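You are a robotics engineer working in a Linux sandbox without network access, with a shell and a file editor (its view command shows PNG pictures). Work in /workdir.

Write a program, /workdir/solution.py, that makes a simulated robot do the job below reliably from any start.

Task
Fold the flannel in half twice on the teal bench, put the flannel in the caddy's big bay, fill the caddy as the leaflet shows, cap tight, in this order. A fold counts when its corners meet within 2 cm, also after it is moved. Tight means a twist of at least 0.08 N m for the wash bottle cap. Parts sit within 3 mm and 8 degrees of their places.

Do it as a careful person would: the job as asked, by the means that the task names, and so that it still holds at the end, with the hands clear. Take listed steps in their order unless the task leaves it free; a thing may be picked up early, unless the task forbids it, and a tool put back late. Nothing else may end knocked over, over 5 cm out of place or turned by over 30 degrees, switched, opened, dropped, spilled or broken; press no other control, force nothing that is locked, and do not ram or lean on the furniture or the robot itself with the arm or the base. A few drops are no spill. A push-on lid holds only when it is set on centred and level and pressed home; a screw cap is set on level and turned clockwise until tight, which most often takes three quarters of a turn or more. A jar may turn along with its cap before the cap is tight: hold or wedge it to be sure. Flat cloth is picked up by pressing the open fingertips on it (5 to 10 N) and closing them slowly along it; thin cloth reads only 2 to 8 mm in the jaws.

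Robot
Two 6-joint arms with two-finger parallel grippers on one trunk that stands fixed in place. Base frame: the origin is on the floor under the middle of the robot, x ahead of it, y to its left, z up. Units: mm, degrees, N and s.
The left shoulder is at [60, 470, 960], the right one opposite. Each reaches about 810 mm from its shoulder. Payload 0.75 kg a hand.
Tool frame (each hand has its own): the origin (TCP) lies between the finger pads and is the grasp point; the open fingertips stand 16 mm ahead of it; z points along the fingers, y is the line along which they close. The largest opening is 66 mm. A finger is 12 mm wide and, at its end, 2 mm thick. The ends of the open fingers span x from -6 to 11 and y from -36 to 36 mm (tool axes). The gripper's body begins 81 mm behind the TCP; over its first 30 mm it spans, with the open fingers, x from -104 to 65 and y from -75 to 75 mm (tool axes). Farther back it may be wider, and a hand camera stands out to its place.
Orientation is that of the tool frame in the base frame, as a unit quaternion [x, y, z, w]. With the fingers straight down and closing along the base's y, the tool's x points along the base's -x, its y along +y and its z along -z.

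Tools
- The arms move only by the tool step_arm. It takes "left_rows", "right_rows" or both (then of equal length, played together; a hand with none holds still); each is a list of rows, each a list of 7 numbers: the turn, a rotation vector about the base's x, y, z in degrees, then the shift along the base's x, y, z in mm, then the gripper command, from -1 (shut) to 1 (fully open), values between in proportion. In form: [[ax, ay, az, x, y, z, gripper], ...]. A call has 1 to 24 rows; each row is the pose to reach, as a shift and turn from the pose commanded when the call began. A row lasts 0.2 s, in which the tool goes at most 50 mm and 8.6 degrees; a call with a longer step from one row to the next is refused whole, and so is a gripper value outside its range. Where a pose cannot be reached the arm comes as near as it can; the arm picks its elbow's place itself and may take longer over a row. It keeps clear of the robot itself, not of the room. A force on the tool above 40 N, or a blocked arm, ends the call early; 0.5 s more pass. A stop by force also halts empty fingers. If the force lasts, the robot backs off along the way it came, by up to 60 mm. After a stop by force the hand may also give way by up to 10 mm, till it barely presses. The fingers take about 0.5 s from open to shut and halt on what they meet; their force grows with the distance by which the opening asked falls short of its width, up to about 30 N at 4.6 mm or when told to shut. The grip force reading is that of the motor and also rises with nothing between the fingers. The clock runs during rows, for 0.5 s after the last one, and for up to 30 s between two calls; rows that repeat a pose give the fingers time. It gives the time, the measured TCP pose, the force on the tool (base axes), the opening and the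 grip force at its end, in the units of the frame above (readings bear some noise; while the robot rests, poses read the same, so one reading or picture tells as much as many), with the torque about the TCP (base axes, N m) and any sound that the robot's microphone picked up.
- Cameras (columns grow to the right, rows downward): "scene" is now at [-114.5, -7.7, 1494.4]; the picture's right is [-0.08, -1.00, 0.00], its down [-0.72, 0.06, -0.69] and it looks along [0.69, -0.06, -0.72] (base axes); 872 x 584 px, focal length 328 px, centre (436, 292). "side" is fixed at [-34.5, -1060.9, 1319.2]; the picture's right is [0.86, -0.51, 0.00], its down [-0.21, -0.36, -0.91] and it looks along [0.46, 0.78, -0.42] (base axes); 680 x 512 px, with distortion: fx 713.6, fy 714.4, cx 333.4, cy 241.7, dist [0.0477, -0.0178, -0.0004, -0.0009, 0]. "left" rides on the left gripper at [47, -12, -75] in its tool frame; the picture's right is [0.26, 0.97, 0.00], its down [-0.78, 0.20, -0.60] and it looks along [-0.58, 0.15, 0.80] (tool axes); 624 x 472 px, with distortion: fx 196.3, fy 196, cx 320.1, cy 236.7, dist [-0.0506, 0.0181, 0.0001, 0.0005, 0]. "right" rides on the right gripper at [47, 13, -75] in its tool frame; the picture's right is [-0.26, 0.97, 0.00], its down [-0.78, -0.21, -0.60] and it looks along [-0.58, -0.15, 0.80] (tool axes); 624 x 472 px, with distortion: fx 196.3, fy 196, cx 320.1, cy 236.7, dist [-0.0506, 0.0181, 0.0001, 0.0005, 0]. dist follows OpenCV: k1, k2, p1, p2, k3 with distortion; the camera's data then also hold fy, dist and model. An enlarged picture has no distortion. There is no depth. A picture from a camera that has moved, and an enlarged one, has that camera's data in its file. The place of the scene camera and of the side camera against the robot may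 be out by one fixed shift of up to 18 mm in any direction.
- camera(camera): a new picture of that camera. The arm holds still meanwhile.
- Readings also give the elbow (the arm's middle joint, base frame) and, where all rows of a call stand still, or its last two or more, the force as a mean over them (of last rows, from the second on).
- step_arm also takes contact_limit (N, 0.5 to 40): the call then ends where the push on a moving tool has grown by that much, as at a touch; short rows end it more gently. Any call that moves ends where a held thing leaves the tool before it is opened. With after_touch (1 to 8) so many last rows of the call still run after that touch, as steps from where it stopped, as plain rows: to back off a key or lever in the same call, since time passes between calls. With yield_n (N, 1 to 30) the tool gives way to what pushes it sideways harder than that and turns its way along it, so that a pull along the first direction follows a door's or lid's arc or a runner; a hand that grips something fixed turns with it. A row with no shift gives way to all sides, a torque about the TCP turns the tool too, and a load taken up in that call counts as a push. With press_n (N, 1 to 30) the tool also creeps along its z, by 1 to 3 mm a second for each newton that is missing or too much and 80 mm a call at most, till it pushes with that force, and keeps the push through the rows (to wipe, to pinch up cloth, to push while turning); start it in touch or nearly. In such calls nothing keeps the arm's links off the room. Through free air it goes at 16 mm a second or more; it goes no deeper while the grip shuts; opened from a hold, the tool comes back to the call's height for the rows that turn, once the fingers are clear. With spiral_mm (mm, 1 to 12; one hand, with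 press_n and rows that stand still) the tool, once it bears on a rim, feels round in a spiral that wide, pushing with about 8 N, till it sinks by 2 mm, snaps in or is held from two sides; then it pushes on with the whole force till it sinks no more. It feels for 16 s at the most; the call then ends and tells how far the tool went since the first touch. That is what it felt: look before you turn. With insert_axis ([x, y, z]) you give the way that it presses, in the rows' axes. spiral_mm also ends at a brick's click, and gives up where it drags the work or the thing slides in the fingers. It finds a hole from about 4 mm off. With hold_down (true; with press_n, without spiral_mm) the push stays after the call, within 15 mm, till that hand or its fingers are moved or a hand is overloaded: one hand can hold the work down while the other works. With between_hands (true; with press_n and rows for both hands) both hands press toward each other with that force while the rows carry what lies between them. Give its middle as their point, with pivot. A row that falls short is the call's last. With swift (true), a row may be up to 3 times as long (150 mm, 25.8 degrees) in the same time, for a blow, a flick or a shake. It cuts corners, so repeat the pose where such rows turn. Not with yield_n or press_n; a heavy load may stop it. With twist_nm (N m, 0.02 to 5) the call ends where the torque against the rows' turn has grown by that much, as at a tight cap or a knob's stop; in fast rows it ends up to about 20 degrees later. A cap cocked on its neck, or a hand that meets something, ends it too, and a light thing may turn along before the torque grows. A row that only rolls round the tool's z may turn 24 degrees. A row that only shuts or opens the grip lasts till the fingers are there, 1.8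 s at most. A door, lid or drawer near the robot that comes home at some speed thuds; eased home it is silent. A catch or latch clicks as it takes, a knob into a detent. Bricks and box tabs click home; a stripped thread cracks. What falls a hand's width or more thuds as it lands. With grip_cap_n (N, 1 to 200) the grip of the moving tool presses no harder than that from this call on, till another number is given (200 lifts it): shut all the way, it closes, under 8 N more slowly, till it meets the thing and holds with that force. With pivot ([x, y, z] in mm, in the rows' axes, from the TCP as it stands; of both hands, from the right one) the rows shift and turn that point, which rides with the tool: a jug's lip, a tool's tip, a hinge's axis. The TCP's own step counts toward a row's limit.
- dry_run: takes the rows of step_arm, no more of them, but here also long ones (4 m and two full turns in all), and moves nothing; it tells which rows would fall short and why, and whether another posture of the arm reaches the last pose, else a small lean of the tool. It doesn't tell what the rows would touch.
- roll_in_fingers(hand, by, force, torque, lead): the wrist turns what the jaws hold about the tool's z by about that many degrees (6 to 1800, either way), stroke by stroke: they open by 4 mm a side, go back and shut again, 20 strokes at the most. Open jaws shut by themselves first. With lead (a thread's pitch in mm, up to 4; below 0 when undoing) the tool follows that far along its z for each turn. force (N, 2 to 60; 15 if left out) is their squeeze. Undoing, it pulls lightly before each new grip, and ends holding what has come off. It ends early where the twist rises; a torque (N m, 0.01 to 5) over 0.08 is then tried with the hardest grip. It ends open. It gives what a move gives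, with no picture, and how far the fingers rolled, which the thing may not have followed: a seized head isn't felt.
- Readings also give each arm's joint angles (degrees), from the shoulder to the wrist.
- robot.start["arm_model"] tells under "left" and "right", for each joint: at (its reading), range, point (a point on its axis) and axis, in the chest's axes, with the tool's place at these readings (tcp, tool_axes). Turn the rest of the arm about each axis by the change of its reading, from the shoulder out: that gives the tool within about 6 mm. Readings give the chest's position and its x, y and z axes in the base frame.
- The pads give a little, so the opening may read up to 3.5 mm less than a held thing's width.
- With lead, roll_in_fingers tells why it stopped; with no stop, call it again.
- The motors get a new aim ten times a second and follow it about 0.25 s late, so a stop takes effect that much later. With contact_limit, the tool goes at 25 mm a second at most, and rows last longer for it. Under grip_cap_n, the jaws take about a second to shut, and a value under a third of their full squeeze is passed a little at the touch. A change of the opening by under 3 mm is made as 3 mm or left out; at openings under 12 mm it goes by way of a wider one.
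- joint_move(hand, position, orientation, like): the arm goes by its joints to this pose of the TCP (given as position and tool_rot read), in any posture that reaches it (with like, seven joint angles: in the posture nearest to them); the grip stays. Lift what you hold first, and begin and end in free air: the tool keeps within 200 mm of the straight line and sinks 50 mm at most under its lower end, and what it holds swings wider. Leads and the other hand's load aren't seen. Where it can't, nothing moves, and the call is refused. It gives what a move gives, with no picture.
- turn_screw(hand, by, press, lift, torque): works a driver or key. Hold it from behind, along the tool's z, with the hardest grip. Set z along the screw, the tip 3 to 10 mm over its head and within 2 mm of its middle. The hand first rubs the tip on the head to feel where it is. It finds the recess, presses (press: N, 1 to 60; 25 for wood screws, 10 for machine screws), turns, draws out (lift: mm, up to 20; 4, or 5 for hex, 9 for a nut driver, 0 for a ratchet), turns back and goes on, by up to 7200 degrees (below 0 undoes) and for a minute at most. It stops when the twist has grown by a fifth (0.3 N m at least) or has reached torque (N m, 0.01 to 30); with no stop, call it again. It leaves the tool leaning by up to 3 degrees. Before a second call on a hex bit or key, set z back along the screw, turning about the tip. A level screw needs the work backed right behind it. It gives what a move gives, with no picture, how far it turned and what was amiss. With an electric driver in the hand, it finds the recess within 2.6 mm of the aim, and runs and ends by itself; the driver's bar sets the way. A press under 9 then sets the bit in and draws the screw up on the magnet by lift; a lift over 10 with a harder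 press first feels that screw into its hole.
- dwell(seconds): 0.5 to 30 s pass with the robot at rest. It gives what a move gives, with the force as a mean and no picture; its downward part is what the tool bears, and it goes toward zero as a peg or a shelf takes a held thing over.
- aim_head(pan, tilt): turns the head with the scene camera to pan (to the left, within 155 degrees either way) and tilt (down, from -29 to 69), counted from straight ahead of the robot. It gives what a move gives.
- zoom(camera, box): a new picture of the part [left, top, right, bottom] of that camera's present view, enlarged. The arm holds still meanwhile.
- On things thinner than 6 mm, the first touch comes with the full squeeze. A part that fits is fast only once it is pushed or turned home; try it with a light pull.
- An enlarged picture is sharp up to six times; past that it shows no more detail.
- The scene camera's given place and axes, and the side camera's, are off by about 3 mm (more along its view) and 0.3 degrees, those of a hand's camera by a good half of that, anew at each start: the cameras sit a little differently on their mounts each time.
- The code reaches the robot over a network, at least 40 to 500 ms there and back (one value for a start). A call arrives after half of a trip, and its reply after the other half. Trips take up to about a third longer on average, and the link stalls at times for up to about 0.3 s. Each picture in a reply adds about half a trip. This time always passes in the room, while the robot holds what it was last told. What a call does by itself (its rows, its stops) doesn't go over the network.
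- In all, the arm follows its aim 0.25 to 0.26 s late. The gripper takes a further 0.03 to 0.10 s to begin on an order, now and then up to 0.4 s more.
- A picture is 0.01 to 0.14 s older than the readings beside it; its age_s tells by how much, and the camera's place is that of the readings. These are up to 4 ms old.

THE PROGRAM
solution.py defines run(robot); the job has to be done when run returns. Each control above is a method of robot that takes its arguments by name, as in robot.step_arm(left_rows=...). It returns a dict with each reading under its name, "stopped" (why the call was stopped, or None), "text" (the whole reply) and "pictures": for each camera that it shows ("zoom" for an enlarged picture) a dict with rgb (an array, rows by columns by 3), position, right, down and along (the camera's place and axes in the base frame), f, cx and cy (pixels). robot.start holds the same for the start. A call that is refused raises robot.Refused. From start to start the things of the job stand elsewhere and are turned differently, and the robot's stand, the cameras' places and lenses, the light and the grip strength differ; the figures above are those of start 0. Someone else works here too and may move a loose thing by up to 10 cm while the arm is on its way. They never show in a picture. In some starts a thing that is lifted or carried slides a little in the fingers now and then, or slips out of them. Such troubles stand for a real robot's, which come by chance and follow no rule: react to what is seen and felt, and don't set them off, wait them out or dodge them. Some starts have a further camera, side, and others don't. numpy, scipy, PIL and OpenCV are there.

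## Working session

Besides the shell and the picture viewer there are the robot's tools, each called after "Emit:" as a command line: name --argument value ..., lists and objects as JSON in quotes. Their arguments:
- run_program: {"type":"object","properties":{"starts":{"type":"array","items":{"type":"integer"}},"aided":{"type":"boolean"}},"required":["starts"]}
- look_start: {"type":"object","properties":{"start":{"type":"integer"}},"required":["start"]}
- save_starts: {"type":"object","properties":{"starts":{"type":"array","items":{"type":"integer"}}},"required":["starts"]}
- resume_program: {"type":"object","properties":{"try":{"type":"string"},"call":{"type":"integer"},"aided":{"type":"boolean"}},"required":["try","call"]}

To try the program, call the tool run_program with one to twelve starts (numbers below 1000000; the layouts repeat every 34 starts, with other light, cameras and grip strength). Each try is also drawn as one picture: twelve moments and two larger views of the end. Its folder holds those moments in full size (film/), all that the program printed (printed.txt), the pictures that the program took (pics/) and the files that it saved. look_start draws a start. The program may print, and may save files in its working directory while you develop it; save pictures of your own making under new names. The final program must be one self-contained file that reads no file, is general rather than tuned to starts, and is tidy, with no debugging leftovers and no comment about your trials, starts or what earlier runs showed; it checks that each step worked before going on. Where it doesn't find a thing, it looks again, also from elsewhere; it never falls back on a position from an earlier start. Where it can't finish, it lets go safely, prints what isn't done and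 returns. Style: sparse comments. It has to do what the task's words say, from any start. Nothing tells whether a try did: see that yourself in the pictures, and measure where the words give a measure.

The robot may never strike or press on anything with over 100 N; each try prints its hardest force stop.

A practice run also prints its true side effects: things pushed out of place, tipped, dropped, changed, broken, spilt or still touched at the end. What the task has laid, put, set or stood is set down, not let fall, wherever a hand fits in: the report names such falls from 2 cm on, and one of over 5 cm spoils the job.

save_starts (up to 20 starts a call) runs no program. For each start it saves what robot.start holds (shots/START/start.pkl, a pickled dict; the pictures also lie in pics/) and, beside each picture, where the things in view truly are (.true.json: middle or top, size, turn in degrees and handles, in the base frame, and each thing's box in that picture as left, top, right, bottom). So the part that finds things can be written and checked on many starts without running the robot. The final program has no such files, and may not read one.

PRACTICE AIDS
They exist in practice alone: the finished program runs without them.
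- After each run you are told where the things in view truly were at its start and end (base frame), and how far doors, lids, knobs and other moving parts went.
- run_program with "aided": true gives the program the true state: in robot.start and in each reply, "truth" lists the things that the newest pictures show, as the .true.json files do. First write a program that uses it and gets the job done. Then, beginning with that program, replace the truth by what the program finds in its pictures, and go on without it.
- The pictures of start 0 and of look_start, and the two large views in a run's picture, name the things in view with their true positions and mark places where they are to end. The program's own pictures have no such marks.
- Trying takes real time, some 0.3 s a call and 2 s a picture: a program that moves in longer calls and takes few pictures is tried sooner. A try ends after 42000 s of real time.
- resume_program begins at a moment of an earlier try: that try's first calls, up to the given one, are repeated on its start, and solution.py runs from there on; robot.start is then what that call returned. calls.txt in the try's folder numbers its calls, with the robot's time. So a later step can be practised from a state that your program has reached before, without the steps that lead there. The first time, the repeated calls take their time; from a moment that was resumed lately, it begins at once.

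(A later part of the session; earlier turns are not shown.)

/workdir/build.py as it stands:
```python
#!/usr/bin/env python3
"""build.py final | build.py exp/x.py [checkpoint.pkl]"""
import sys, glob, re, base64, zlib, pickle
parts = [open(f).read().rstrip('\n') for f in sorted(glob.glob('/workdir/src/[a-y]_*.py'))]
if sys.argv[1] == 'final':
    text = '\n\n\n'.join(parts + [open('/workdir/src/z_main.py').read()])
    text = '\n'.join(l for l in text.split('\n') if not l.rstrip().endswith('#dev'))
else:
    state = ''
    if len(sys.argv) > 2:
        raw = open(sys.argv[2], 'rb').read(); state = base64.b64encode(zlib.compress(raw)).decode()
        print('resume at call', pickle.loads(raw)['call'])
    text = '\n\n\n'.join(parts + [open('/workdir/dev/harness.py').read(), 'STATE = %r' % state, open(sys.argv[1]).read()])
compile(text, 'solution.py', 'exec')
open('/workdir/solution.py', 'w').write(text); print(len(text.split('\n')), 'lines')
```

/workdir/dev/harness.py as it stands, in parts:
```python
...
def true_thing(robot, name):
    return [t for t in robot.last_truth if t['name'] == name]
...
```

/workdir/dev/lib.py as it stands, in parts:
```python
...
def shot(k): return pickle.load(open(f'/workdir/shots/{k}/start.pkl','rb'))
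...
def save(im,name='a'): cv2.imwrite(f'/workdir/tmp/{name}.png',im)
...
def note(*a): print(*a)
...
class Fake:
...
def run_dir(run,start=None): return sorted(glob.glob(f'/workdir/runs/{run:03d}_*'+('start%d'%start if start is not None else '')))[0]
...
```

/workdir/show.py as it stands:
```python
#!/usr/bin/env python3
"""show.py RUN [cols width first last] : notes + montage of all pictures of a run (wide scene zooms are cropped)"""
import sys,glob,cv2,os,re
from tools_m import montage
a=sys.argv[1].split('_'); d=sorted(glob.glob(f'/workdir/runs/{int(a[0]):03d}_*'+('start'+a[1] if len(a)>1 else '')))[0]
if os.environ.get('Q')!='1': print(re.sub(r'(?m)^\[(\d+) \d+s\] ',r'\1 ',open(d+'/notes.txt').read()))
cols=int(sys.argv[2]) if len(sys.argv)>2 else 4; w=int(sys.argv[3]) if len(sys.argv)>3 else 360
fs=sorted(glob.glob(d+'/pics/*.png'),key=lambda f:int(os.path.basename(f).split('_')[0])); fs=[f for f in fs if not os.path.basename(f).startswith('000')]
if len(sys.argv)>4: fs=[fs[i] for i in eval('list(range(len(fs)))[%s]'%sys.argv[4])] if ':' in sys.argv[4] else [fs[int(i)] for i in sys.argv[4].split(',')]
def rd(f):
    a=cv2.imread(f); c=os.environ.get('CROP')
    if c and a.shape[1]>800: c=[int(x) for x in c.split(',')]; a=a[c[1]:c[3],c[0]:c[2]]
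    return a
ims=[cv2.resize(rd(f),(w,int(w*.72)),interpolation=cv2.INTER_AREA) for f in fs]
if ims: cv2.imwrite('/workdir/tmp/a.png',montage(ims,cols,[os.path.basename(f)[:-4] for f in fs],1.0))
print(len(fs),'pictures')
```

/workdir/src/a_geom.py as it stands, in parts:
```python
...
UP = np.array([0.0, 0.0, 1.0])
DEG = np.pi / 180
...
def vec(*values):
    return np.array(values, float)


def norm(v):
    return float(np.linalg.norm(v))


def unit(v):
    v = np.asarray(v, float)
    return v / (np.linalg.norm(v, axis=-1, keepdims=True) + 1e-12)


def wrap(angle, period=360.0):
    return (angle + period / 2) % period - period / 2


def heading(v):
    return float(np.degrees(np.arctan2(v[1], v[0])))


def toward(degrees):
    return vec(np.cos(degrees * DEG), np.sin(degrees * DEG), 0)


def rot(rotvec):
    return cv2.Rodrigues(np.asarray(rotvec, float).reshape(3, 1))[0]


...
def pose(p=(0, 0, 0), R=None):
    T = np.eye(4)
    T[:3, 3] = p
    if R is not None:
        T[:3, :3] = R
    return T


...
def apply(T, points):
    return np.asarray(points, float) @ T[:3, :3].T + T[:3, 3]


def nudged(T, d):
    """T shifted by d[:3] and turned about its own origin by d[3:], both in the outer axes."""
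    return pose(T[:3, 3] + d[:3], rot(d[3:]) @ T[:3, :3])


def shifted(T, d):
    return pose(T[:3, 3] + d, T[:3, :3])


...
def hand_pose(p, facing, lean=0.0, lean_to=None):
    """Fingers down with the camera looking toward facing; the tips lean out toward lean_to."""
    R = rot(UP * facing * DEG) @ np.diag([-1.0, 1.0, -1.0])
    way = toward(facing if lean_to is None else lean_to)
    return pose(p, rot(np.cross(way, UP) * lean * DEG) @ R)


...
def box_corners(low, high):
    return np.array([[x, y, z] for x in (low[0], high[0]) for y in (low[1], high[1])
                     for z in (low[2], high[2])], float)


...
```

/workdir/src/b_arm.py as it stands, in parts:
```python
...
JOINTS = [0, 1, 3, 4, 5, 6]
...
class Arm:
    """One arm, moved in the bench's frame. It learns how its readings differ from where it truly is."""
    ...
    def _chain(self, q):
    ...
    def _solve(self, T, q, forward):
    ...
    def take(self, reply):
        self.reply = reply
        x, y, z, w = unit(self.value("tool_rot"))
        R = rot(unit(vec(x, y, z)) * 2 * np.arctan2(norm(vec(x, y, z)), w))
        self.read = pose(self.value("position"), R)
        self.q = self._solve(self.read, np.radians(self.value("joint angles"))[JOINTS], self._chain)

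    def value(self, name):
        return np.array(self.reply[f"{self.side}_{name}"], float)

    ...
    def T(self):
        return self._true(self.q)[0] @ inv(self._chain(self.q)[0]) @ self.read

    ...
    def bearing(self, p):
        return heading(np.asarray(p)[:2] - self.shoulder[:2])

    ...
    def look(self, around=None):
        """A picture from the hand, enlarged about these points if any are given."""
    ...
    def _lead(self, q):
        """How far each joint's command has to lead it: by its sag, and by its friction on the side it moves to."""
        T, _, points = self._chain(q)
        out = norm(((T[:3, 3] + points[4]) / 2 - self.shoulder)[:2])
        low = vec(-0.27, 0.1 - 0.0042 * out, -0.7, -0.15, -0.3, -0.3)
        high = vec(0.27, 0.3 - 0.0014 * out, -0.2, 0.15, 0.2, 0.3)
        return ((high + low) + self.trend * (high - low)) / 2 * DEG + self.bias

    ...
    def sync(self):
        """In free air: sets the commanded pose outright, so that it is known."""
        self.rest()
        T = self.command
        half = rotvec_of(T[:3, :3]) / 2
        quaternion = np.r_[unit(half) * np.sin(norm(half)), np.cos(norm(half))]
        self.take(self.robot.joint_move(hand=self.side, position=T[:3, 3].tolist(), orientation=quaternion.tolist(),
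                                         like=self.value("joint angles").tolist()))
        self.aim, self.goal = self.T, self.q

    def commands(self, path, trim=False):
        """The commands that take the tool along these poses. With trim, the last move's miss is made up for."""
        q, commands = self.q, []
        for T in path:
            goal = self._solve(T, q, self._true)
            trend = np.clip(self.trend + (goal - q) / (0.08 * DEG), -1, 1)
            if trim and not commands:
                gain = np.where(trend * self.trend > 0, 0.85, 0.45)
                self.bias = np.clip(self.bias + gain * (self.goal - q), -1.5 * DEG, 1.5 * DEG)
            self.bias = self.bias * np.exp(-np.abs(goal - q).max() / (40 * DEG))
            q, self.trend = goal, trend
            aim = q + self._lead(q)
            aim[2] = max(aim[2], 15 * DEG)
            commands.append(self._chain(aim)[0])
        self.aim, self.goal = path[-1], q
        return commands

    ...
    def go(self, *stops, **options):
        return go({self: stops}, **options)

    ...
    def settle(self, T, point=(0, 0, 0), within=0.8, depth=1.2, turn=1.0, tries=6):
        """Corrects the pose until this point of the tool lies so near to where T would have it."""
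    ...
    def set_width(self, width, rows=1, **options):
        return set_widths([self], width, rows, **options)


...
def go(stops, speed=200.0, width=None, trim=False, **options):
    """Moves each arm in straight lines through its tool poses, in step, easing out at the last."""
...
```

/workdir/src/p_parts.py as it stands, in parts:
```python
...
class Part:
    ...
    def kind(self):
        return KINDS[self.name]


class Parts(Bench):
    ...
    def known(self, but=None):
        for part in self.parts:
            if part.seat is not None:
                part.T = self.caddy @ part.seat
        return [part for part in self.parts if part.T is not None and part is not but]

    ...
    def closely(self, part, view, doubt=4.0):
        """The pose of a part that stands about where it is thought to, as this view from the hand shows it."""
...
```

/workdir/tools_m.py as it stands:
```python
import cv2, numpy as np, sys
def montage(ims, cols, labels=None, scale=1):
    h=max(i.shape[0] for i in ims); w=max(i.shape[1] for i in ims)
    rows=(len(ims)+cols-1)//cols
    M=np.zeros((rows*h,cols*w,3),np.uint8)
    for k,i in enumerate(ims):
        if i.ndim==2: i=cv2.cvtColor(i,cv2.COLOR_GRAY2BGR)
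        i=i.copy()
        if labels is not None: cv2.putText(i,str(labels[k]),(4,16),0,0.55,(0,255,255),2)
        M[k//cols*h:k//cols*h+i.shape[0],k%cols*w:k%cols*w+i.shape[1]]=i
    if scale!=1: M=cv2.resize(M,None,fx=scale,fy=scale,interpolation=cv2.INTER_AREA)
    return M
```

```bash
cd /workdir && ./show.py 32 4 380 | grep -v stock
```

```text
194 pick cap 14.83 tilt 0.00 facing 165.00 (9.5, 27, True, 15, 0)
196   closely cap 1.00 0.86 86 [ 1.57 -0.02  0.1  -0.01 -0.   -0.  ]
198   closely cap 1.00 0.86 86 [ 0.19 -0.04 -0.5  -0.02  0.01 -0.  ]
199    settle [ 0.37 -1.25 -0.18] [-0.02 -0.36  0.06]
200    settle [ 0.69 -0.86  0.53] [-0.03 -0.37  0.05]
201    settle [-0.22  0.05  0.53] [-0.02 -0.37  0.05]
203   gripped 25.60 13.70 [-0.17 -0.01 -0.53]
206   in hand cap 0.86 0.89 55 [-0.66 -0.09  0.01  0.15 -0.05  0.  ]
206   caddy 0.93 172 [-0.65  0.06 -0.14  0.01  0.15 -0.01]
207    settle [-0.38 -1.27 -0.1 ] [-0.01 -0.08  0.11]
208    settle [ 0.65 -0.7   0.02] [-0.12 -0.13  0.15]
209    settle [ 0.17 -0.11 -0.17] [-0.22 -0.18 -0.  ]
210   in hand cap 0.99 0.95 57 [-0.06 -0.08  0.18  0.08  0.02  0.01]
210   caddy 0.94 176 [ 0.28  0.04 -0.02  0.03  0.12  0.02]
211    settle [-1.15  1.23 -0.53] [0.19 0.23 0.54]
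212    settle [-1.01  0.05 -0.54] [0.09 0.45 0.64]
213    settle [ 1.03  1.23 -0.63] [ 0.33 -0.08  0.18]
214    settle [1.94 0.8  0.59] [ 0.46 -0.4   0.14]
215    settle [ 1.37 -0.16  1.  ] [ 0.52 -0.51 -0.22]
216    settle [-0.73 -1.67  1.02] [ 0.08 -0.07 -0.33]
217    settle [-1.32 -1.06 -0.89] [-0.16  0.2  -0.33]
218   entered [ 3.03  2.81 10.44] 12.00 [0.4 0.  8.5]
220   in hand cap 0.90 0.80 51 [ 1.2  -0.2  -0.04  0.03  0.33  0.01]
220   caddy 0.95 180 [-0.31 -0.14  0.    0.04  0.13 -0.03]
221    settle [-2.54 -1.73 -1.35] [-0.38  0.54  0.25]
222    settle [-0.44 -0.78 -1.26] [-0.33  0.43 -0.37]
223    settle [ 0.66 -0.98 -1.21] [-0.65  0.29 -0.16]
224    settle [1.57 2.19 0.51] [ 0.25 -0.07 -0.37]
225    settle [0.07 0.9  0.9 ] [ 0.36 -0.01 -0.11]
226    settle [0.16 0.43 1.4 ] [ 0.44 -0.22  0.26]
227   entered [1.34 2.35 5.18] 12.00 [-0.1 -0.9  3. ]
228   down [3.22 2.75 4.08] [-2.  -1.7 12.4]
230 CHECKPOINT capon
231   closely cap 1.00 0.84 88 [-0.11 -0.28  5.94 -0.01  0.03 -0.  ]
231 cap [-0.11 -0.28 73.94] [{'name': 'wash bottle cap', 'centre': [308.0, -184.0, 835.0], 'size': [27.0, 27.0, 18.0], 'yaw': 154.0, 'tilt': 0, 'foot_top_z': [826.0, 844.0]}] [{'name': 'record wash bottle', 'centre': [308.0, -184.0, 794.0], 'size': [36.0, 36.0, 80.0], 'yaw': 1.0, 'tilt': 0, 'foot_top_z': [754.0, 834.0]}]
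233    settle [-1.77 -1.39 -0.46] [-0.31  0.41 -0.34]
234    settle [ 1.38  0.32 -0.31] [ 0.08 -0.42 -0.23]
235    settle [ 0.89  0.09 -0.32] [-0.02 -0.21  0.03]
236    settle [ 0.32 -0.33  0.98] [-0.07 -0.11  0.02]
236 CHECKPOINT capready
237 STOP the twist at the wrist rose to the torque asked for
237 clock: 414.0
left_position: [329.0, 461.9, 1041.6]
left_tool_rot: [-0.014, 1.0, 0.022, -0.016]
left_wrist_force: [-0.7, -0.2, -0.4]
left_mean force: [0.11, 0.09, -0.01]
left_wrist_torque: [0.0, -0.02, 0.02]
left_width: 66.1
left_grasp_force: 0.1
left_joint angles: [3.5, -15.5, 0.0, 110.1, -2.4, 87.5, 5.3]
left_elbow: [37.1, 471.1, 1264.9]
right_position: [307.5, -181.5, 842.5]
right_tool_rot: [-0.434, 0.901, 0.013, -0.003]
right_wrist_force: [1.0, 2.3, -0.6]
right_mean force: [1.6, 1.87, -0.47]
right_wrist_torque: [0.0, 0.08, -0.12]
right_width: 66.1
right_grasp_force: 0.1
right_joint angles: [48.6, 17.0, 0.0, 111.6, 1.9, 51.2, -4.2]
right_elbow: [156.0, -362.0, 1229.1]
chest position: [-0.1, 0.1, 959.9]
chest axes: [[1.0, 0.0, 0.0], [0.0, 1.0, 0.0], [0.0, 0.0, 1.0]]
head pan, tilt: [-3.9, 49.0]
fingers rolled: 234.0
strokes: 4
stopped: the twist at the wrist rose to the torque asked for
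238 cap [{'name': 'wash bottle cap', 'centre': [308.0, -183.0, 834.0], 'size': [27.0, 27.0, 18.0], 'yaw': -80.0, 'tilt': 0, 'foot_top_z': [825.0, 843.0]}] [{'name': 'record wash bottle', 'centre': [308.0, -183.0, 794.0], 'size': [36.0, 36.0, 80.0], 'yaw': 0.0, 'tilt': 0, 'foot_top_z': [754.0, 834.0]}]
242 END wall 160.47 cpu 5.02

8 pictures
```

View /workdir/tmp/a.png

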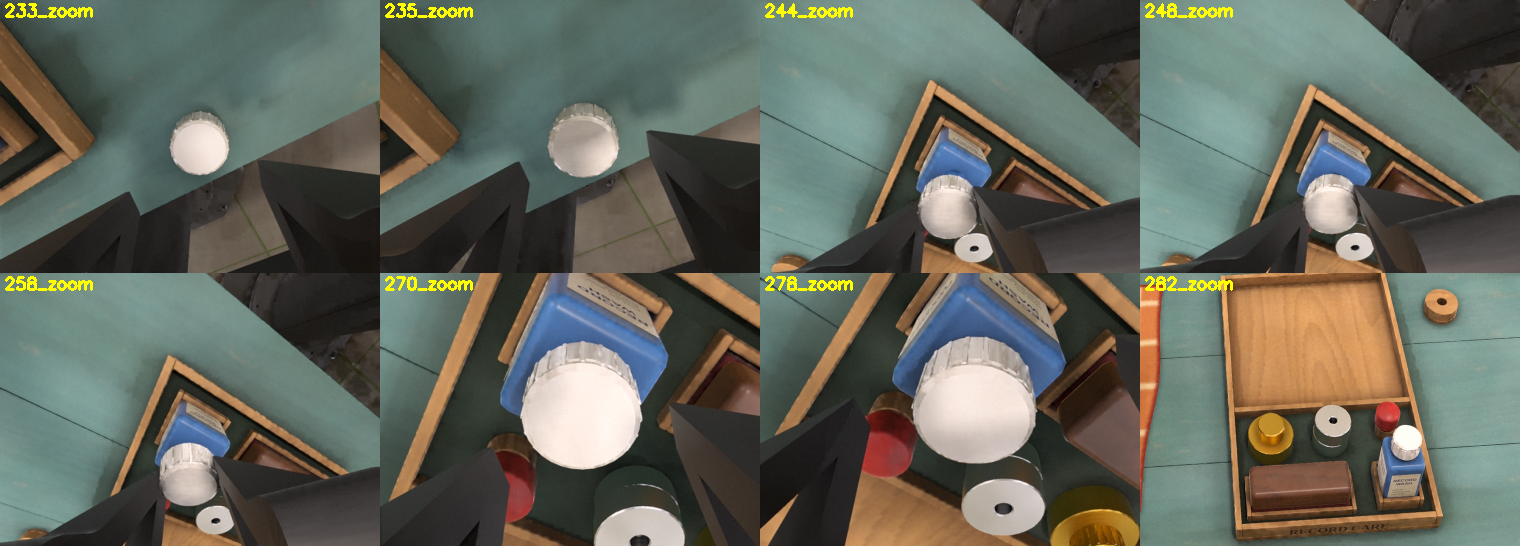

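```bash
cd /workdir && cat > dev/q3.py <<'EOF'
exec(open('/workdir/dev/lib.py').read())
def joint_log(run,ck,start,side='right'):
    d=run_dir(run,start); log=pickle.load(open(d+'/log.pkl','rb')); st=pickle.load(open(ck,'rb'))
    r=Fake(); r.start=shot(start); arm=Arm(r,side); cmd=st[side]['command']; arm.take(log[0][3]); qc=arm._solve(cmd,arm.q,arm._chain); q=arm.q; out=[]
    for n,name,kw,rep in log[1:]:
        if name!='step_arm' or side+'_rows' not in kw: continue
        if rep['stopped']: break
        rows=np.array(kw[side+'_rows']); row=rows[-1]; cmd=nudged(cmd,np.r_[row[3:6],np.radians(row[:3])]); arm.take(rep)
        qc2=arm._solve(cmd,arm.q,arm._chain); out.append((n,len(rows),(qc2-qc)/DEG,(arm.q-q)/DEG,(qc2-arm.q)/DEG,arm.q/DEG,norm((arm.read[:3,3]-arm.shoulder)[:2]),rep[side+'_wrist_force'],np.array(rep[side+'_joint angles'])[JOINTS]-arm.q/DEG)); qc,q=qc2,arm.q
    return out
if __name__=='__main__':
    f=lambda v:' '.join('%6.2f'%x for x in v)
    for n,k,dc,dq,lag,q,r,F,dj in joint_log(32,'/workdir/runs/031_start9/ck_part5.pkl',9):
        if n>205: print(n,'%2d'%k,'dc',f(dc[:5]),'| dq',f(dq[:5]),'| lag',f(lag[:5]))
EOF
python3 dev/q3.py
```

```text
207  2 dc  -0.16   1.11   0.56   0.63  -1.41 | dq   0.02   1.31  -0.13   0.42  -1.08 | lag   0.15  -0.44  -0.10   0.04  -0.11
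208  1 dc  -0.34  -1.34   0.24   0.01  -0.08 | dq  -0.00  -0.19   0.32   0.13  -0.18 | lag  -0.19  -1.59  -0.18  -0.08  -0.01
209  1 dc  -0.25  -0.01   0.03   0.02  -0.02 | dq  -0.17  -0.06   0.05   0.13  -0.03 | lag  -0.27  -1.54  -0.20  -0.18   0.00
211  1 dc   0.46   0.03   0.02  -0.48  -0.01 | dq  -0.01  -0.08  -0.00  -0.64   0.06 | lag   0.19  -1.42  -0.18  -0.02  -0.07
212  1 dc   0.36   0.21  -0.16   0.04   0.08 | dq   0.19  -0.01   0.01  -0.12  -0.22 | lag   0.36  -1.21  -0.35   0.14   0.23
213  1 dc  -0.05  -0.18   0.14   0.39   0.36 | dq  -0.02  -0.04   0.04   0.29   0.53 | lag   0.33  -1.35  -0.26   0.24   0.06
214  1 dc   0.03   1.42  -0.85  -0.00   0.27 | dq   0.06   0.28  -0.14   0.18   0.18 | lag   0.30  -0.20  -0.97   0.05   0.16
215  1 dc  -0.58   0.20  -0.27   0.03  -0.17 | dq   0.01   0.28  -0.34   0.05   0.17 | lag  -0.29  -0.28  -0.90   0.03  -0.19
216  1 dc  -0.20  -1.16   0.52  -0.05  -0.61 | dq  -0.07   0.02  -0.04  -0.03  -0.59 | lag  -0.41  -1.47  -0.34   0.02  -0.20
217  1 dc  -0.07  -0.47   0.47   0.00  -0.12 | dq  -0.10  -0.43   0.23  -0.05  -0.15 | lag  -0.38  -1.51  -0.10   0.07  -0.17
218  2 dc   0.06   2.26   0.66   0.05  -1.76 | dq  -0.05   0.53   0.46   0.08  -1.76 | lag  -0.27   0.22   0.10   0.04  -0.17
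219  2 dc   0.23  -2.71  -1.28  -0.08   2.74 | dq  -0.03  -1.02  -0.25   0.07   2.60 | lag  -0.01  -1.47  -0.93  -0.11  -0.03
221  1 dc   0.38   1.63   0.36  -0.14  -1.50 | dq   0.09   0.35  -0.10  -0.25  -1.54 | lag   0.28  -0.19  -0.46   0.00   0.00
222  1 dc   0.07  -1.48   0.67   0.13  -0.14 | dq   0.11  -0.25   0.41   0.07  -0.05 | lag   0.24  -1.41  -0.20   0.06  -0.09
223  1 dc  -0.20   0.52   0.09   0.09   0.03 | dq  -0.04  -0.17   0.28   0.40  -0.25 | lag   0.08  -0.72  -0.39  -0.25   0.19
224  1 dc  -0.49   0.88  -0.58  -0.17   0.61 | dq  -0.02   0.28  -0.02  -0.42   0.66 | lag  -0.39  -0.11  -0.95  -0.00   0.14
225  1 dc   0.20   0.42  -0.62  -0.05   0.29 | dq   0.02   0.37  -0.49  -0.13   0.16 | lag  -0.21  -0.07  -1.08   0.08   0.27
226  1 dc   0.35   0.08  -0.16  -0.02   0.08 | dq  -0.00   0.22  -0.22   0.12   0.20 | lag   0.14  -0.20  -1.01  -0.06   0.15
227  2 dc  -0.28   0.88   1.32   0.53  -2.46 | dq  -0.07   0.98   0.44   0.42  -2.17 | lag  -0.07  -0.30  -0.14   0.05  -0.15
228  2 dc   0.09   0.82   0.38  -0.29  -1.20 | dq  -0.01  -0.00   0.27  -0.35  -0.89 | lag   0.04   0.52  -0.02   0.11  -0.45
229  1 dc  -0.00   0.00  -0.00   0.00   0.00 | dq   0.05   0.91  -0.06  -0.07  -0.18 | lag  -0.01  -0.39   0.04   0.18  -0.27
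230  6 dc  -0.19  -5.05  -2.44   0.18   6.25 | dq  -0.03  -4.04  -1.37   0.53   5.63 | lag  -0.16  -1.40  -1.02  -0.16   0.35
232  4 dc   0.62  -0.64   0.13  -0.77   1.21 | dq   0.08  -0.54  -0.28  -0.86   1.59 | lag   0.38  -1.50  -0.61  -0.07  -0.03
233  4 dc   0.14   4.44   2.55  -0.04  -5.84 | dq   0.17   3.14   2.12  -0.16  -5.88 | lag   0.35  -0.20  -0.18   0.05   0.02
234  1 dc   0.02  -1.16   0.19   0.21   0.60 | dq  -0.00  -0.05   0.11   0.45   0.78 | lag   0.37  -1.31  -0.10  -0.19  -0.17
235  1 dc  -0.32   0.99  -0.72  -0.11  -0.20 | dq   0.01  -0.04   0.06  -0.11  -0.24 | lag   0.03  -0.27  -0.89  -0.19  -0.13
236  1 dc  -0.34   0.27  -0.12   0.00   0.22 | dq  -0.00   0.20  -0.01  -0.05  -0.30 | lag  -0.30  -0.20  -1.01  -0.14   0.39
239  5 dc  -0.01  -4.89  -2.93   0.11   7.20 | dq   0.79  -3.29  -2.47  -0.80   5.78 | lag  -1.10  -1.81  -1.47   0.77   1.82
240  4 dc  -0.23  -2.63  -2.61   0.04   5.24 | dq  -0.09  -2.78  -2.47   0.35   5.34 | lag  -1.24  -1.65  -1.60   0.46   1.71
241 12 dc -44.88 -24.53   3.27   0.80  22.09 | dq -44.32 -26.19   4.15   0.59  22.37 | lag  -1.80   0.00  -2.48   0.67   1.44
```

```bash
cd /workdir && cat > dev/q4.py <<'EOF'
exec(open('/workdir/dev/lib.py').read())
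def joint_log(d,start,side,cmd=None):
    log=pickle.load(open(d+'/log.pkl','rb'))
    r=Fake(); r.start=shot(start); arm=Arm(r,side); arm.take(log[0][3]); q=arm.q; out=[]; qc=None if cmd is None else arm._solve(cmd,arm.q,arm._chain)
    for n,name,kw,rep in log[1:]:
        if name=='joint_move' and kw['hand']==side:
            x,y,z,w=kw['orientation']; cmd=pose(kw['position'],rot(unit(vec(x,y,z))*2*np.arctan2(norm(vec(x,y,z)),w))); arm.take(rep); q=arm.q; qc=arm._solve(cmd,arm.q,arm._chain)
        if name!='step_arm' or side+'_rows' not in kw or cmd is None: continue
        if rep['stopped']: break
        rows=np.array(kw[side+'_rows']); arm.take(rep); c0=cmd; qs=[qc]
        for row in rows: cmd=nudged(c0,np.r_[row[3:6],np.radians(row[:3])]); qs.append(arm._solve(cmd,qs[-1],arm._chain))
        qc=qs[-1]; T,_,P=arm._chain(arm.q); way=toward(arm.bearing(P[4])); m=(T[:3,3]+P[4])/2
        out.append(dict(n=n,k=len(rows),dq=(arm.q-q)/DEG,lag=(qc-arm.q)/DEG,last=(qs[-1]-qs[max(0,len(qs)-4)])/DEG,arms=np.array([(m-P[1])@way,(m-P[2])@way,(m-P[4])@way,(P[2]-P[1])@way]),grip=arm.width,q=arm.q/DEG,F=np.array(rep[side+'_wrist_force']))); q=arm.q
    return out
if __name__=='__main__':
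    ck=lambda f:pickle.load(open('/workdir/runs/'+f,'rb'))
    D={'9r':joint_log(run_dir(31),9,'right',ck('028_start9/ck_cal.pkl')['right']['command'])}
    for k in (9,5,14,24,1,7):
        for s in ('left','right'): D['%d%s_'%(k,s[0])]=joint_log(run_dir(28,k),k,s)
    import PIL.Image
    ims=[]
    for j,a in ((0,0),(1,0),(2,1),(3,2),(4,2),(5,2)):
        im=np.full((360,480,3),255,np.uint8); lo,hi=((-1,1),(-2.8,.6),(-1.8,.6),(-1,1),(-1,1),(-1,1))[j]; xl,xh=((100,700),(100,700),(100,450),(-60,90))[0 if a==0 else a+1]
        for v in np.arange(-3,1.1,.5): y=int((hi-v)/(hi-lo)*360); cv2.line(im,(0,y),(480,y),(200,200,200)); cv2.putText(im,'%.1f'%v,(0,y),0,.4,(0,0,0))
        for v in np.arange(-100,800,100 if a<2 else 50): x=int((v-xl)/(xh-xl)*480); cv2.line(im,(x,0),(x,360),(220,220,220)); cv2.putText(im,'%d'%v,(x,355),0,.4,(0,0,0))
        for key,L in D.items():
            for e in L:
                if abs(e['dq'][j])<.15 or e['dq'][j]*e['last'][j]<=0 or norm(e['F'])>6: continue
                p=(int((e['arms'][a]-xl)/(xh-xl)*480),int((hi-e['lag'][j])/(hi-lo)*360)); col=(0,0,220) if e['dq'][j]>0 else (220,0,0)
                if key=='9r': cv2.circle(im,p,2 if e['k']==1 else 3,col,-1 if e['k']==1 else 1)
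                else: cv2.drawMarker(im,p,col,cv2.MARKER_CROSS,5)
        ims.append(im)
    save(montage(ims,3,['j%d'%j for j in range(6)],1.0))
EOF
python3 dev/q4.py
```

```text
(no output)
```

View /workdir/tmp/a.png

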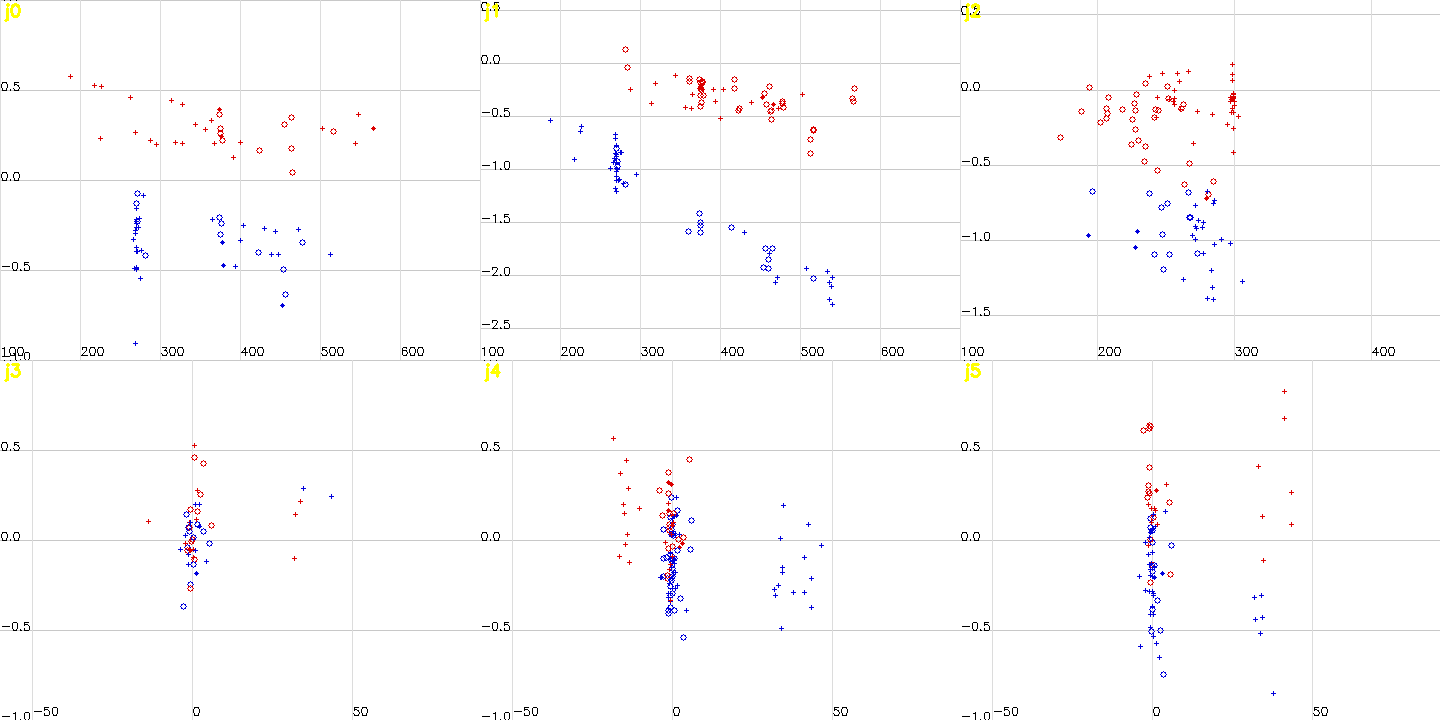

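```bash
cd /workdir && python3 - <<'EOF'
s=open('src/b_arm.py').read()
s=s.replace("low = vec(-0.27, 0.1 - 0.0042 * out, -0.7, -0.15, -0.3, -0.3)","low = vec(-0.32, 0.1 - 0.0042 * out, -0.92, -0.04, -0.17, -0.2)")
s=s.replace("high = vec(0.27, 0.3 - 0.0014 * out, -0.2, 0.15, 0.2, 0.3)","high = vec(0.3, 0.28 - 0.0014 * out, -0.14, 0.08, 0.12, 0.25)")
s=s.replace("gain = np.where(trend * self.trend > 0, 0.85, 0.45)","gain = np.where(trend * self.trend > 0, 1.0, 0.55) * vec(0.7, 0.7, 0.65, 0.45, 0.45, 0.45)")
open('src/b_arm.py','w').write(s)
EOF
cat > exp/q3.py <<'EOF'
def experiment(job):
    arm = job.right; cap = next(p for p in job.parts if p.name == 'cap')
    for torque in (0.05, 0.1, 0.15, 0.2, 0.3, 0.4, 0.55, 0.8):
        r = job.robot.roll_in_fingers(hand='right', by=500, force=15, torque=torque, lead=2); arm.take(r)
        job.robot.camera(camera='right')
        c, b = true_thing(job.robot, 'wash bottle cap')[0], true_thing(job.robot, 'record wash bottle')[0]
        note(torque, r['text'][r['text'].index('head pan'):].replace('\n', ' | ')[28:], c['yaw'], c['foot_top_z'], c['tilt'], b['yaw'], b['centre'], arm.T[:3, 3], arm.value('wrist_torque'), job.robot.last_truth and true_thing(job.robot, 'record care caddy')[0]['yaw'])
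EOF
./build.py exp/q3.py runs/032_start9/ck_capready.pkl
```

```text
resume at call 236
1386 lines
```

Emit:
resume_program --try "032_start9" --call 236 --aided true

```text
start 9: the program ran to its end; ended at 667 s after 16 calls; force stops 0; side effects: care cap is still touched; picture: runs/033_start9/film.png
truly, at the start (base frame, mm): flannel middle [475.0, 216.0, 741.0], its own corners [[327.0, 381.0, 741.0], [310.0, 80.0, 741.0], [613.0, 57.0, 741.0], [630.0, 358.0, 743.0]], 100% lying open; teal bench top [570.0, 30.0, 740.0], turned -90.0 degrees; caddy's big bay top [501.0, -120.0, 748.0], turned -90.0 degrees; velvet record brush middle [295.0, -314.0, 758.0], turned -89.0 degrees; record wash bottle middle [475.0, -273.0, 780.0], turned -32.0 degrees; record weight middle [428.0, -413.0, 758.0], turned -83.0 degrees; spindle adapter middle [529.0, -392.0, 749.0], turned 111.0 degrees; spindle adapter middle [599.0, -304.0, 749.0], turned 91.0 degrees; stylus brush middle [384.0, -315.0, 760.0], turned -133.0 degrees; wash bottle cap middle [245.0, -268.0, 749.0], turned -85.0 degrees; brush stand middle [545.0, -285.0, 749.0], turned 180.0 degrees; record care caddy middle [435.0, -120.0, 761.0], turned -90.0 degrees
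truly, at the end (base frame, mm): flannel middle [475.0, 216.0, 741.0], its own corners [[327.0, 381.0, 741.0], [310.0, 80.0, 741.0], [613.0, 57.0, 741.0], [630.0, 358.0, 743.0]], 100% lying open; teal bench top [570.0, 30.0, 740.0], turned -90.0 degrees; caddy's big bay top [516.0, -113.0, 748.0], turned -88.0 degrees; velvet record brush middle [319.0, -81.0, 772.0], turned -88.0 degrees; record wash bottle middle [327.0, -183.0, 795.0], turned 2.0 degrees; record weight middle [379.0, -56.0, 772.0], turned -37.0 degrees; spindle adapter middle [381.0, -121.0, 781.0], turned 143.0 degrees; spindle adapter middle [381.0, -120.0, 763.0], turned 139.0 degrees; stylus brush middle [389.0, -180.0, 774.0], turned -115.0 degrees; wash bottle cap middle [329.0, -183.0, 830.0], turned 155.0 degrees; record care caddy middle [450.0, -115.0, 761.0], turned -88.0 degrees; brush stand middle [545.0, -285.0, 749.0], turned 180.0 degrees
```

```bash
cd /workdir && cat runs/033_start9/notes.txt | grep -v STOP; tail -5 runs/033_start9/calls.txt | cut -c1-200
```

```text
[238 384s] 0.05  | fingers rolled: 6.0 | strokes: 2 | stopped: the twist at the wrist rose to the torque asked for 148.00 [826.0, 844.0] 0 1.00 [309.0, -184.0, 794.0] [ 310.05 -187.01  842.65] [ 0.01 -0.11 -0.09] -90.00
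[240 414s] 0.10  | fingers rolled: 14.0 | strokes: 2 | stopped: the twist at the wrist rose to the torque asked for 134.00 [826.0, 844.0] 0 1.00 [308.0, -183.0, 794.0] [ 314.01 -185.17  845.72] [ 0.01 -0.09 -0.07] -90.00
[242 486s] 0.15  | fingers rolled: 500.0 | strokes: 7 0.00 [822.0, 840.0] 0 0.00 [308.0, -183.0, 794.0] [ 308.53 -187.17  840.2 ] [-0.04  0.    0.1 ] -90.00
[244 546s] 0.20  | fingers rolled: 43.0 | strokes: 2 | stopped: the twist at the wrist rose to the torque asked for -48.00 [822.0, 840.0] 0 0.00 [308.0, -183.0, 794.0] [ 310.08 -187.34  835.06] [-0.06  0.09 -0.08] -90.00
[246 601s] 0.30  | fingers rolled: 401.0 | strokes: 4 | stopped: the twist at the wrist rose to the torque asked for 153.00 [820.0, 838.0] 0 0.00 [308.0, -183.0, 794.0] [ 310.97 -188.09  838.13] [-0.04  0.07  0.02] -90.00
[248 645s] 0.40  | fingers rolled: 145.0 | strokes: 3 | stopped: the twist at the wrist rose to the torque asked for 153.00 [820.0, 838.0] 0 0.00 [315.0, -181.0, 794.0] [ 311.97 -185.86  839.12] [ 0.02 -0.09  0.01] -90.00
[250 662s] 0.55  | fingers rolled: 78.0 | strokes: 3 | stopped: it turns too hard, or the strokes slip, at about 0.31 N m 155.00 [820.0, 838.0] 0 2.00 [324.0, -182.0, 794.0] [ 312.82 -179.38  840.3 ] [ 0.12 -0.05  0.05] -88.00
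[252 666s] 0.80  | fingers rolled: 0.0 | strokes: 0 | stopped: the jaws are shut, and hold nothing 155.00 [820.0, 841.0] 4 2.00 [327.0, -183.0, 795.0] [ 311.4  -178.3   840.67] [ 0.02 -0.06 -0.07] -88.00
[252 666s] END wall 462.22 cpu 0.81
248 645.1 s camera
249 662.2 s roll_in_fingers
250 662.5 s camera
251 666.1 s roll_in_fingers
252 666.4 s camera
```

```bash
cd /workdir && cat > exp/q4.py <<'EOF'
def experiment(job):
    arm = job.right; cap = next(p for p in job.parts if p.name == 'cap'); bottle = next(p for p in job.parts if p.name == 'bottle')
    def truth():
        c, b = true_thing(job.robot, 'wash bottle cap')[0], true_thing(job.robot, 'record wash bottle')[0]
        return c['yaw'], c['foot_top_z'][0], b['yaw'], b['centre']
    job.known(); T = cap.T = shifted(bottle.T, UP * 73); way = arm.bearing(T[:3, 3])
    for stroke in range(5):
        def G(turn): return hand_pose(T[:3, 3] + UP * 19, way + turn)
        arm.go(*[G(t) for t in np.linspace(wrap(heading(np.cross(arm.aim[:3, 1], UP)) - way), 110, 4)[1:]], width=42)
        T = cap.T = job.closely(cap, arm.look(apply(cap.T, cap.kind.box) + box_corners([-20] * 3, [20] * 3)), 2)
        note('cap', T[:3, 3] - bottle.T[:3, 3], truth())
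        arm.settle(G(110), within=0.9, depth=1.5, turn=1.0)
        arm.set_width(32); arm.set_width(0, grip_cap_n=15 if stroke < 4 else 22)
        note('grip', arm.width, float(arm.value('grasp_force')), arm.value('wrist_torque'), arm.value('wrist_force'))
        for turn in (100, 70, 30, -20, -70, -110):
            arm.go(G(turn), speed=120)
            if stroke >= 3: job.robot.camera(camera='right')
            note(turn, 'Tz %.3f' % arm.value('wrist_torque')[2], 'lag %.2f' % ((arm.goal - arm.q)[5] / DEG), arm.value('wrist_force'), arm.T[:3, 3] - G(turn)[:3, 3], '%.1f' % arm.width, truth() if stroke >= 3 else '')
        arm.set_width(42)
    T = job.closely(cap, arm.look(apply(cap.T, cap.kind.box) + box_corners([-20] * 3, [20] * 3)), 2)
    note('cap', T[:3, 3] - bottle.T[:3, 3], truth())
EOF
./build.py exp/q4.py runs/032_start9/ck_capready.pkl
```

```text
resume at call 236
1400 lines
```

Emit:
resume_program --try "032_start9" --call 236 --aided true

```text
start 9: the program ran to its end; ended at 498 s after 81 calls; force stops 0; side effects: care cap is still touched; picture: runs/034_start9/film.png
truly, at the start (base frame, mm): flannel middle [475.0, 216.0, 741.0], its own corners [[327.0, 381.0, 741.0], [310.0, 80.0, 741.0], [613.0, 57.0, 741.0], [630.0, 358.0, 743.0]], 100% lying open; teal bench top [570.0, 30.0, 740.0], turned -90.0 degrees; caddy's big bay top [501.0, -120.0, 748.0], turned -90.0 degrees; velvet record brush middle [295.0, -314.0, 758.0], turned -89.0 degrees; record wash bottle middle [475.0, -273.0, 780.0], turned -32.0 degrees; record weight middle [428.0, -413.0, 758.0], turned -83.0 degrees; spindle adapter middle [529.0, -392.0, 749.0], turned 111.0 degrees; spindle adapter middle [599.0, -304.0, 749.0], turned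 91.0 degrees; stylus brush middle [384.0, -315.0, 760.0], turned -133.0 degrees; wash bottle cap middle [245.0, -268.0, 749.0], turned -85.0 degrees; brush stand middle [545.0, -285.0, 749.0], turned 180.0 degrees; record care caddy middle [435.0, -120.0, 761.0], turned -90.0 degrees
truly, at the end (base frame, mm): flannel middle [475.0, 216.0, 741.0], its own corners [[327.0, 381.0, 741.0], [310.0, 80.0, 741.0], [613.0, 57.0, 741.0], [630.0, 358.0, 743.0]], 100% lying open; teal bench top [570.0, 30.0, 740.0], turned -90.0 degrees; caddy's big bay top [532.0, -95.0, 748.0], turned -89.0 degrees; velvet record brush middle [335.0, -61.0, 772.0], turned -89.0 degrees; record wash bottle middle [342.0, -159.0, 796.0], turned 1.0 degrees; record weight middle [396.0, -37.0, 772.0], turned -38.0 degrees; spindle adapter middle [397.0, -101.0, 781.0], turned 143.0 degrees; spindle adapter middle [397.0, -101.0, 763.0], turned 138.0 degrees; stylus brush middle [405.0, -160.0, 774.0], turned -114.0 degrees; wash bottle cap middle [346.0, -156.0, 832.0], turned 161.0 degrees; record care caddy middle [465.0, -96.0, 761.0], turned -89.0 degrees; brush stand middle [545.0, -285.0, 749.0], turned 180.0 degrees
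e 1399, in experiment
    note('cap', T[:3, 3] - bottle.T[:3, 3], truth())
                ~^^^^^^^
TypeError: 'NoneType' object is not subscriptable
```

```bash
cd /workdir && ./show.py 34 | grep -v settle
```

```text
238   closely cap 0.91 0.84 88 [ 0.81  0.13  4.51  0.01 -0.    0.  ]
238 cap [ 0.81  0.13 72.51] (154.0, 826.0, 1.0, [308.0, -184.0, 794.0])
241 grip 25.40 13.40 [-0.04 -0.08 -0.06] [-2.6 -2.4  0.4]
242 100 Tz 0.130 lag 0.38 [ 4.9  4.1 -2.3] [-0.07  0.29 -0.34] 25.2 
243 70 Tz 0.160 lag 0.37 [-0.7 -0.4 -3. ] [-0.14 -0.04  0.16] 25.2 
244 30 Tz 0.120 lag 0.28 [-0.9 -0.7 -3.2] [0.22 0.53 0.73] 25.2 
245 -20 Tz 0.100 lag 0.11 [-2.2 -3.6  0.5] [0.53 0.64 0.23] 25.2 
246 -70 Tz 0.060 lag -0.12 [ 0.9  0.7 -0.1] [-1.16 -0.23 -1.36] 25.2 
247 -110 Tz 0.140 lag 0.32 [ 0.1  0.  -2. ] [-0.78  0.27 -0.96] 25.2 
251   closely cap 0.99 0.96 101 [ 1.14  0.52  3.06  0.02 -0.01  0.  ]
251 cap [ 1.14  0.52 71.06] (-64.0, 825.0, -1.0, [308.0, -183.0, 794.0])
254 grip 25.40 13.60 [-0.02  0.05 -0.05] [0.6 0.7 2.4]
255 100 Tz 0.130 lag 0.45 [-2.6 -3.6  0.2] [-1.1 -0.3 -0.9] 25.2 
256 70 Tz 0.110 lag 0.30 [-0.8  0.2  0.5] [-0.21  0.15 -0.53] 25.2 
257 30 Tz 0.120 lag 0.62 [ 1.5  2.5 -3.6] [-0.81 -0.71 -0.9 ] 25.2 
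258 -20 Tz 0.140 lag 0.44 [-2.2 -2.8 -2. ] [-0.89  0.07 -0.11] 25.2 
259 -70 Tz 0.130 lag 0.30 [-1.8 -1.  -1.7] [0.39 0.29 0.4 ] 25.2 
260 -110 Tz 0.090 lag -0.01 [1.5 0.6 0.5] [ 0.79 -0.31 -0.1 ] 25.2 
264   closely cap 1.00 0.91 94 [ 0.95  0.96  1.46 -0.01  0.01  0.  ]
264 cap [ 0.95  0.96 69.46] (80.0, 823.0, 0.0, [308.0, -183.0, 794.0])
268 grip 25.70 13.80 [-0.1   0.05 -0.02] [ 5.3  3.7 -0.6]
269 100 Tz 0.140 lag 0.40 [-2.  -2.5  1.7] [ 0.   -0.34  0.31] 25.7 
270 70 Tz 0.090 lag 0.05 [0.4 0.6 4.4] [ 0.18 -0.23 -0.  ] 25.7 
271 30 Tz 0.130 lag 0.08 [-2.  -2.   2.6] [-0.13 -0.14 -0.21] 25.7 
272 -20 Tz 0.140 lag 0.33 [-1.2 -1.9  2.5] [ 0.17  0.57 -0.21] 25.7 
273 -70 Tz 0.110 lag -0.06 [4.2 4.5 0.1] [-0.55 -0.31 -0.71] 25.7 
274 -110 Tz 0.170 lag 0.07 [-0.7 -0.6  0.1] [0.15 0.28 0.4 ] 25.7 
278   closely cap 1.00 0.87 89 [ 1.69  0.95 -0.48  0.03 -0.01  0.  ]
278 cap [ 1.69  0.95 67.52] (-139.0, 821.0, 0.0, [309.0, -183.0, 794.0])
282 grip 25.90 13.60 [ 0.05  0.03 -0.02] [-0.3  0.1  2.1]
284 100 Tz 0.090 lag 0.22 [-2.7 -2.   0.6] [-1.3  -0.11 -0.59] 25.9 (-149.0, 822.0, -1.0, [309.0, -183.0, 795.0])
286 70 Tz 0.130 lag 0.56 [-1.8 -2.  -0.1] [-0.41  0.49 -1.09] 25.9 (-178.0, 822.0, 0.0, [309.0, -183.0, 795.0])
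288 30 Tz 0.280 lag 0.71 [ 1.6  2.1 -4.3] [-0.78 -0.94 -0.29] 25.0 (151.0, 822.0, -2.0, [309.0, -183.0, 796.0])
290 -20 Tz 0.150 lag 0.55 [-2.1  0.   1.9] [-1.99  1.16  0.9 ] 20.9 (152.0, 820.0, -1.0, [313.0, -180.0, 797.0])
291 STOP stopped in row 7 (right hand): the held thing left the tool; the commanded pose is now the measured one
292 -70 Tz -0.060 lag 0.00 [-2.4 -0.5  1.4] [-6.89  6.06  1.22] 0.0 (153.0, 821.0, 0.0, [316.0, -183.0, 798.0])
294 -110 Tz 0.080 lag 0.59 [-6.3 -0.8  5.4] [-6.35  7.6   1.25] 0.0 (153.0, 821.0, 0.0, [317.0, -186.0, 797.0])
298   closely cap 0.97 0.79 81 [ 7.73 -2.11 -0.63 -0.03  0.06 -0.  ]
298 cap [ 7.73 -2.11 67.37] (154.0, 820.0, 1.0, [315.0, -186.0, 794.0])
303 grip 25.20 23.50 [ 0.04 -0.04  0.  ] [ 3.   1.5 -1.6]
305 100 Tz 0.500 lag 1.63 [-3.9 -4.6  3.5] [-1.34  0.39 -0.13] 25.0 (152.0, 821.0, -1.0, [315.0, -186.0, 794.0])
307 70 Tz 0.280 lag 1.17 [-4.6 -5.9  5.8] [ 2.4  -3.03 -0.39] 24.3 (152.0, 820.0, -1.0, [315.0, -184.0, 795.0])
308 STOP stopped in row 6 (right hand): the held thing left the tool; the commanded pose is now the measured one
309 30 Tz -0.030 lag 0.00 [-0.7 -1.5 -0.2] [ 1.41 -2.64 -0.3 ] 0.0 (160.0, 820.0, 0.0, [316.0, -172.0, 795.0])
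311 -20 Tz 0.070 lag 0.70 [ 0.9 -2.5  4.6] [-0.68 -2.07  0.38] 0.0 (160.0, 821.0, -1.0, [320.0, -169.0, 796.0])
313 -70 Tz 0.120 lag 0.58 [-1.3 -0.6  4.4] [-2.    2.38  0.33] 0.0 (160.0, 821.0, -1.0, [321.0, -169.0, 797.0])
315 -110 Tz 0.090 lag 0.49 [-5.1 -2.7  3.8] [-3.09  1.62 -0.21] 0.0 (160.0, 821.0, 0.0, [323.0, -169.0, 796.0])
317   closely cap 0.00 0.09 8 [ 0.1  -0.73  0.22  0.    0.    0.  ]
317 Traceback (most recent call last):
  File "solution.py", line 1368, in run
    experiment(restore(robot, st) if st else Job(robot))
    ~~~~~~~~~~^^^^^^^^^^^^^^^^^^^^^^^^^^^^^^^^^^^^^^^^^^
  File "solution.py", line 1399, in experiment
    note('cap', T[:3, 3] - bottle.T[:3, 3], truth())
                ~^^^^^^^
TypeError: 'NoneType' object is not subscriptable

317 END wall 299.24 cpu 1.91

18 pictures
```

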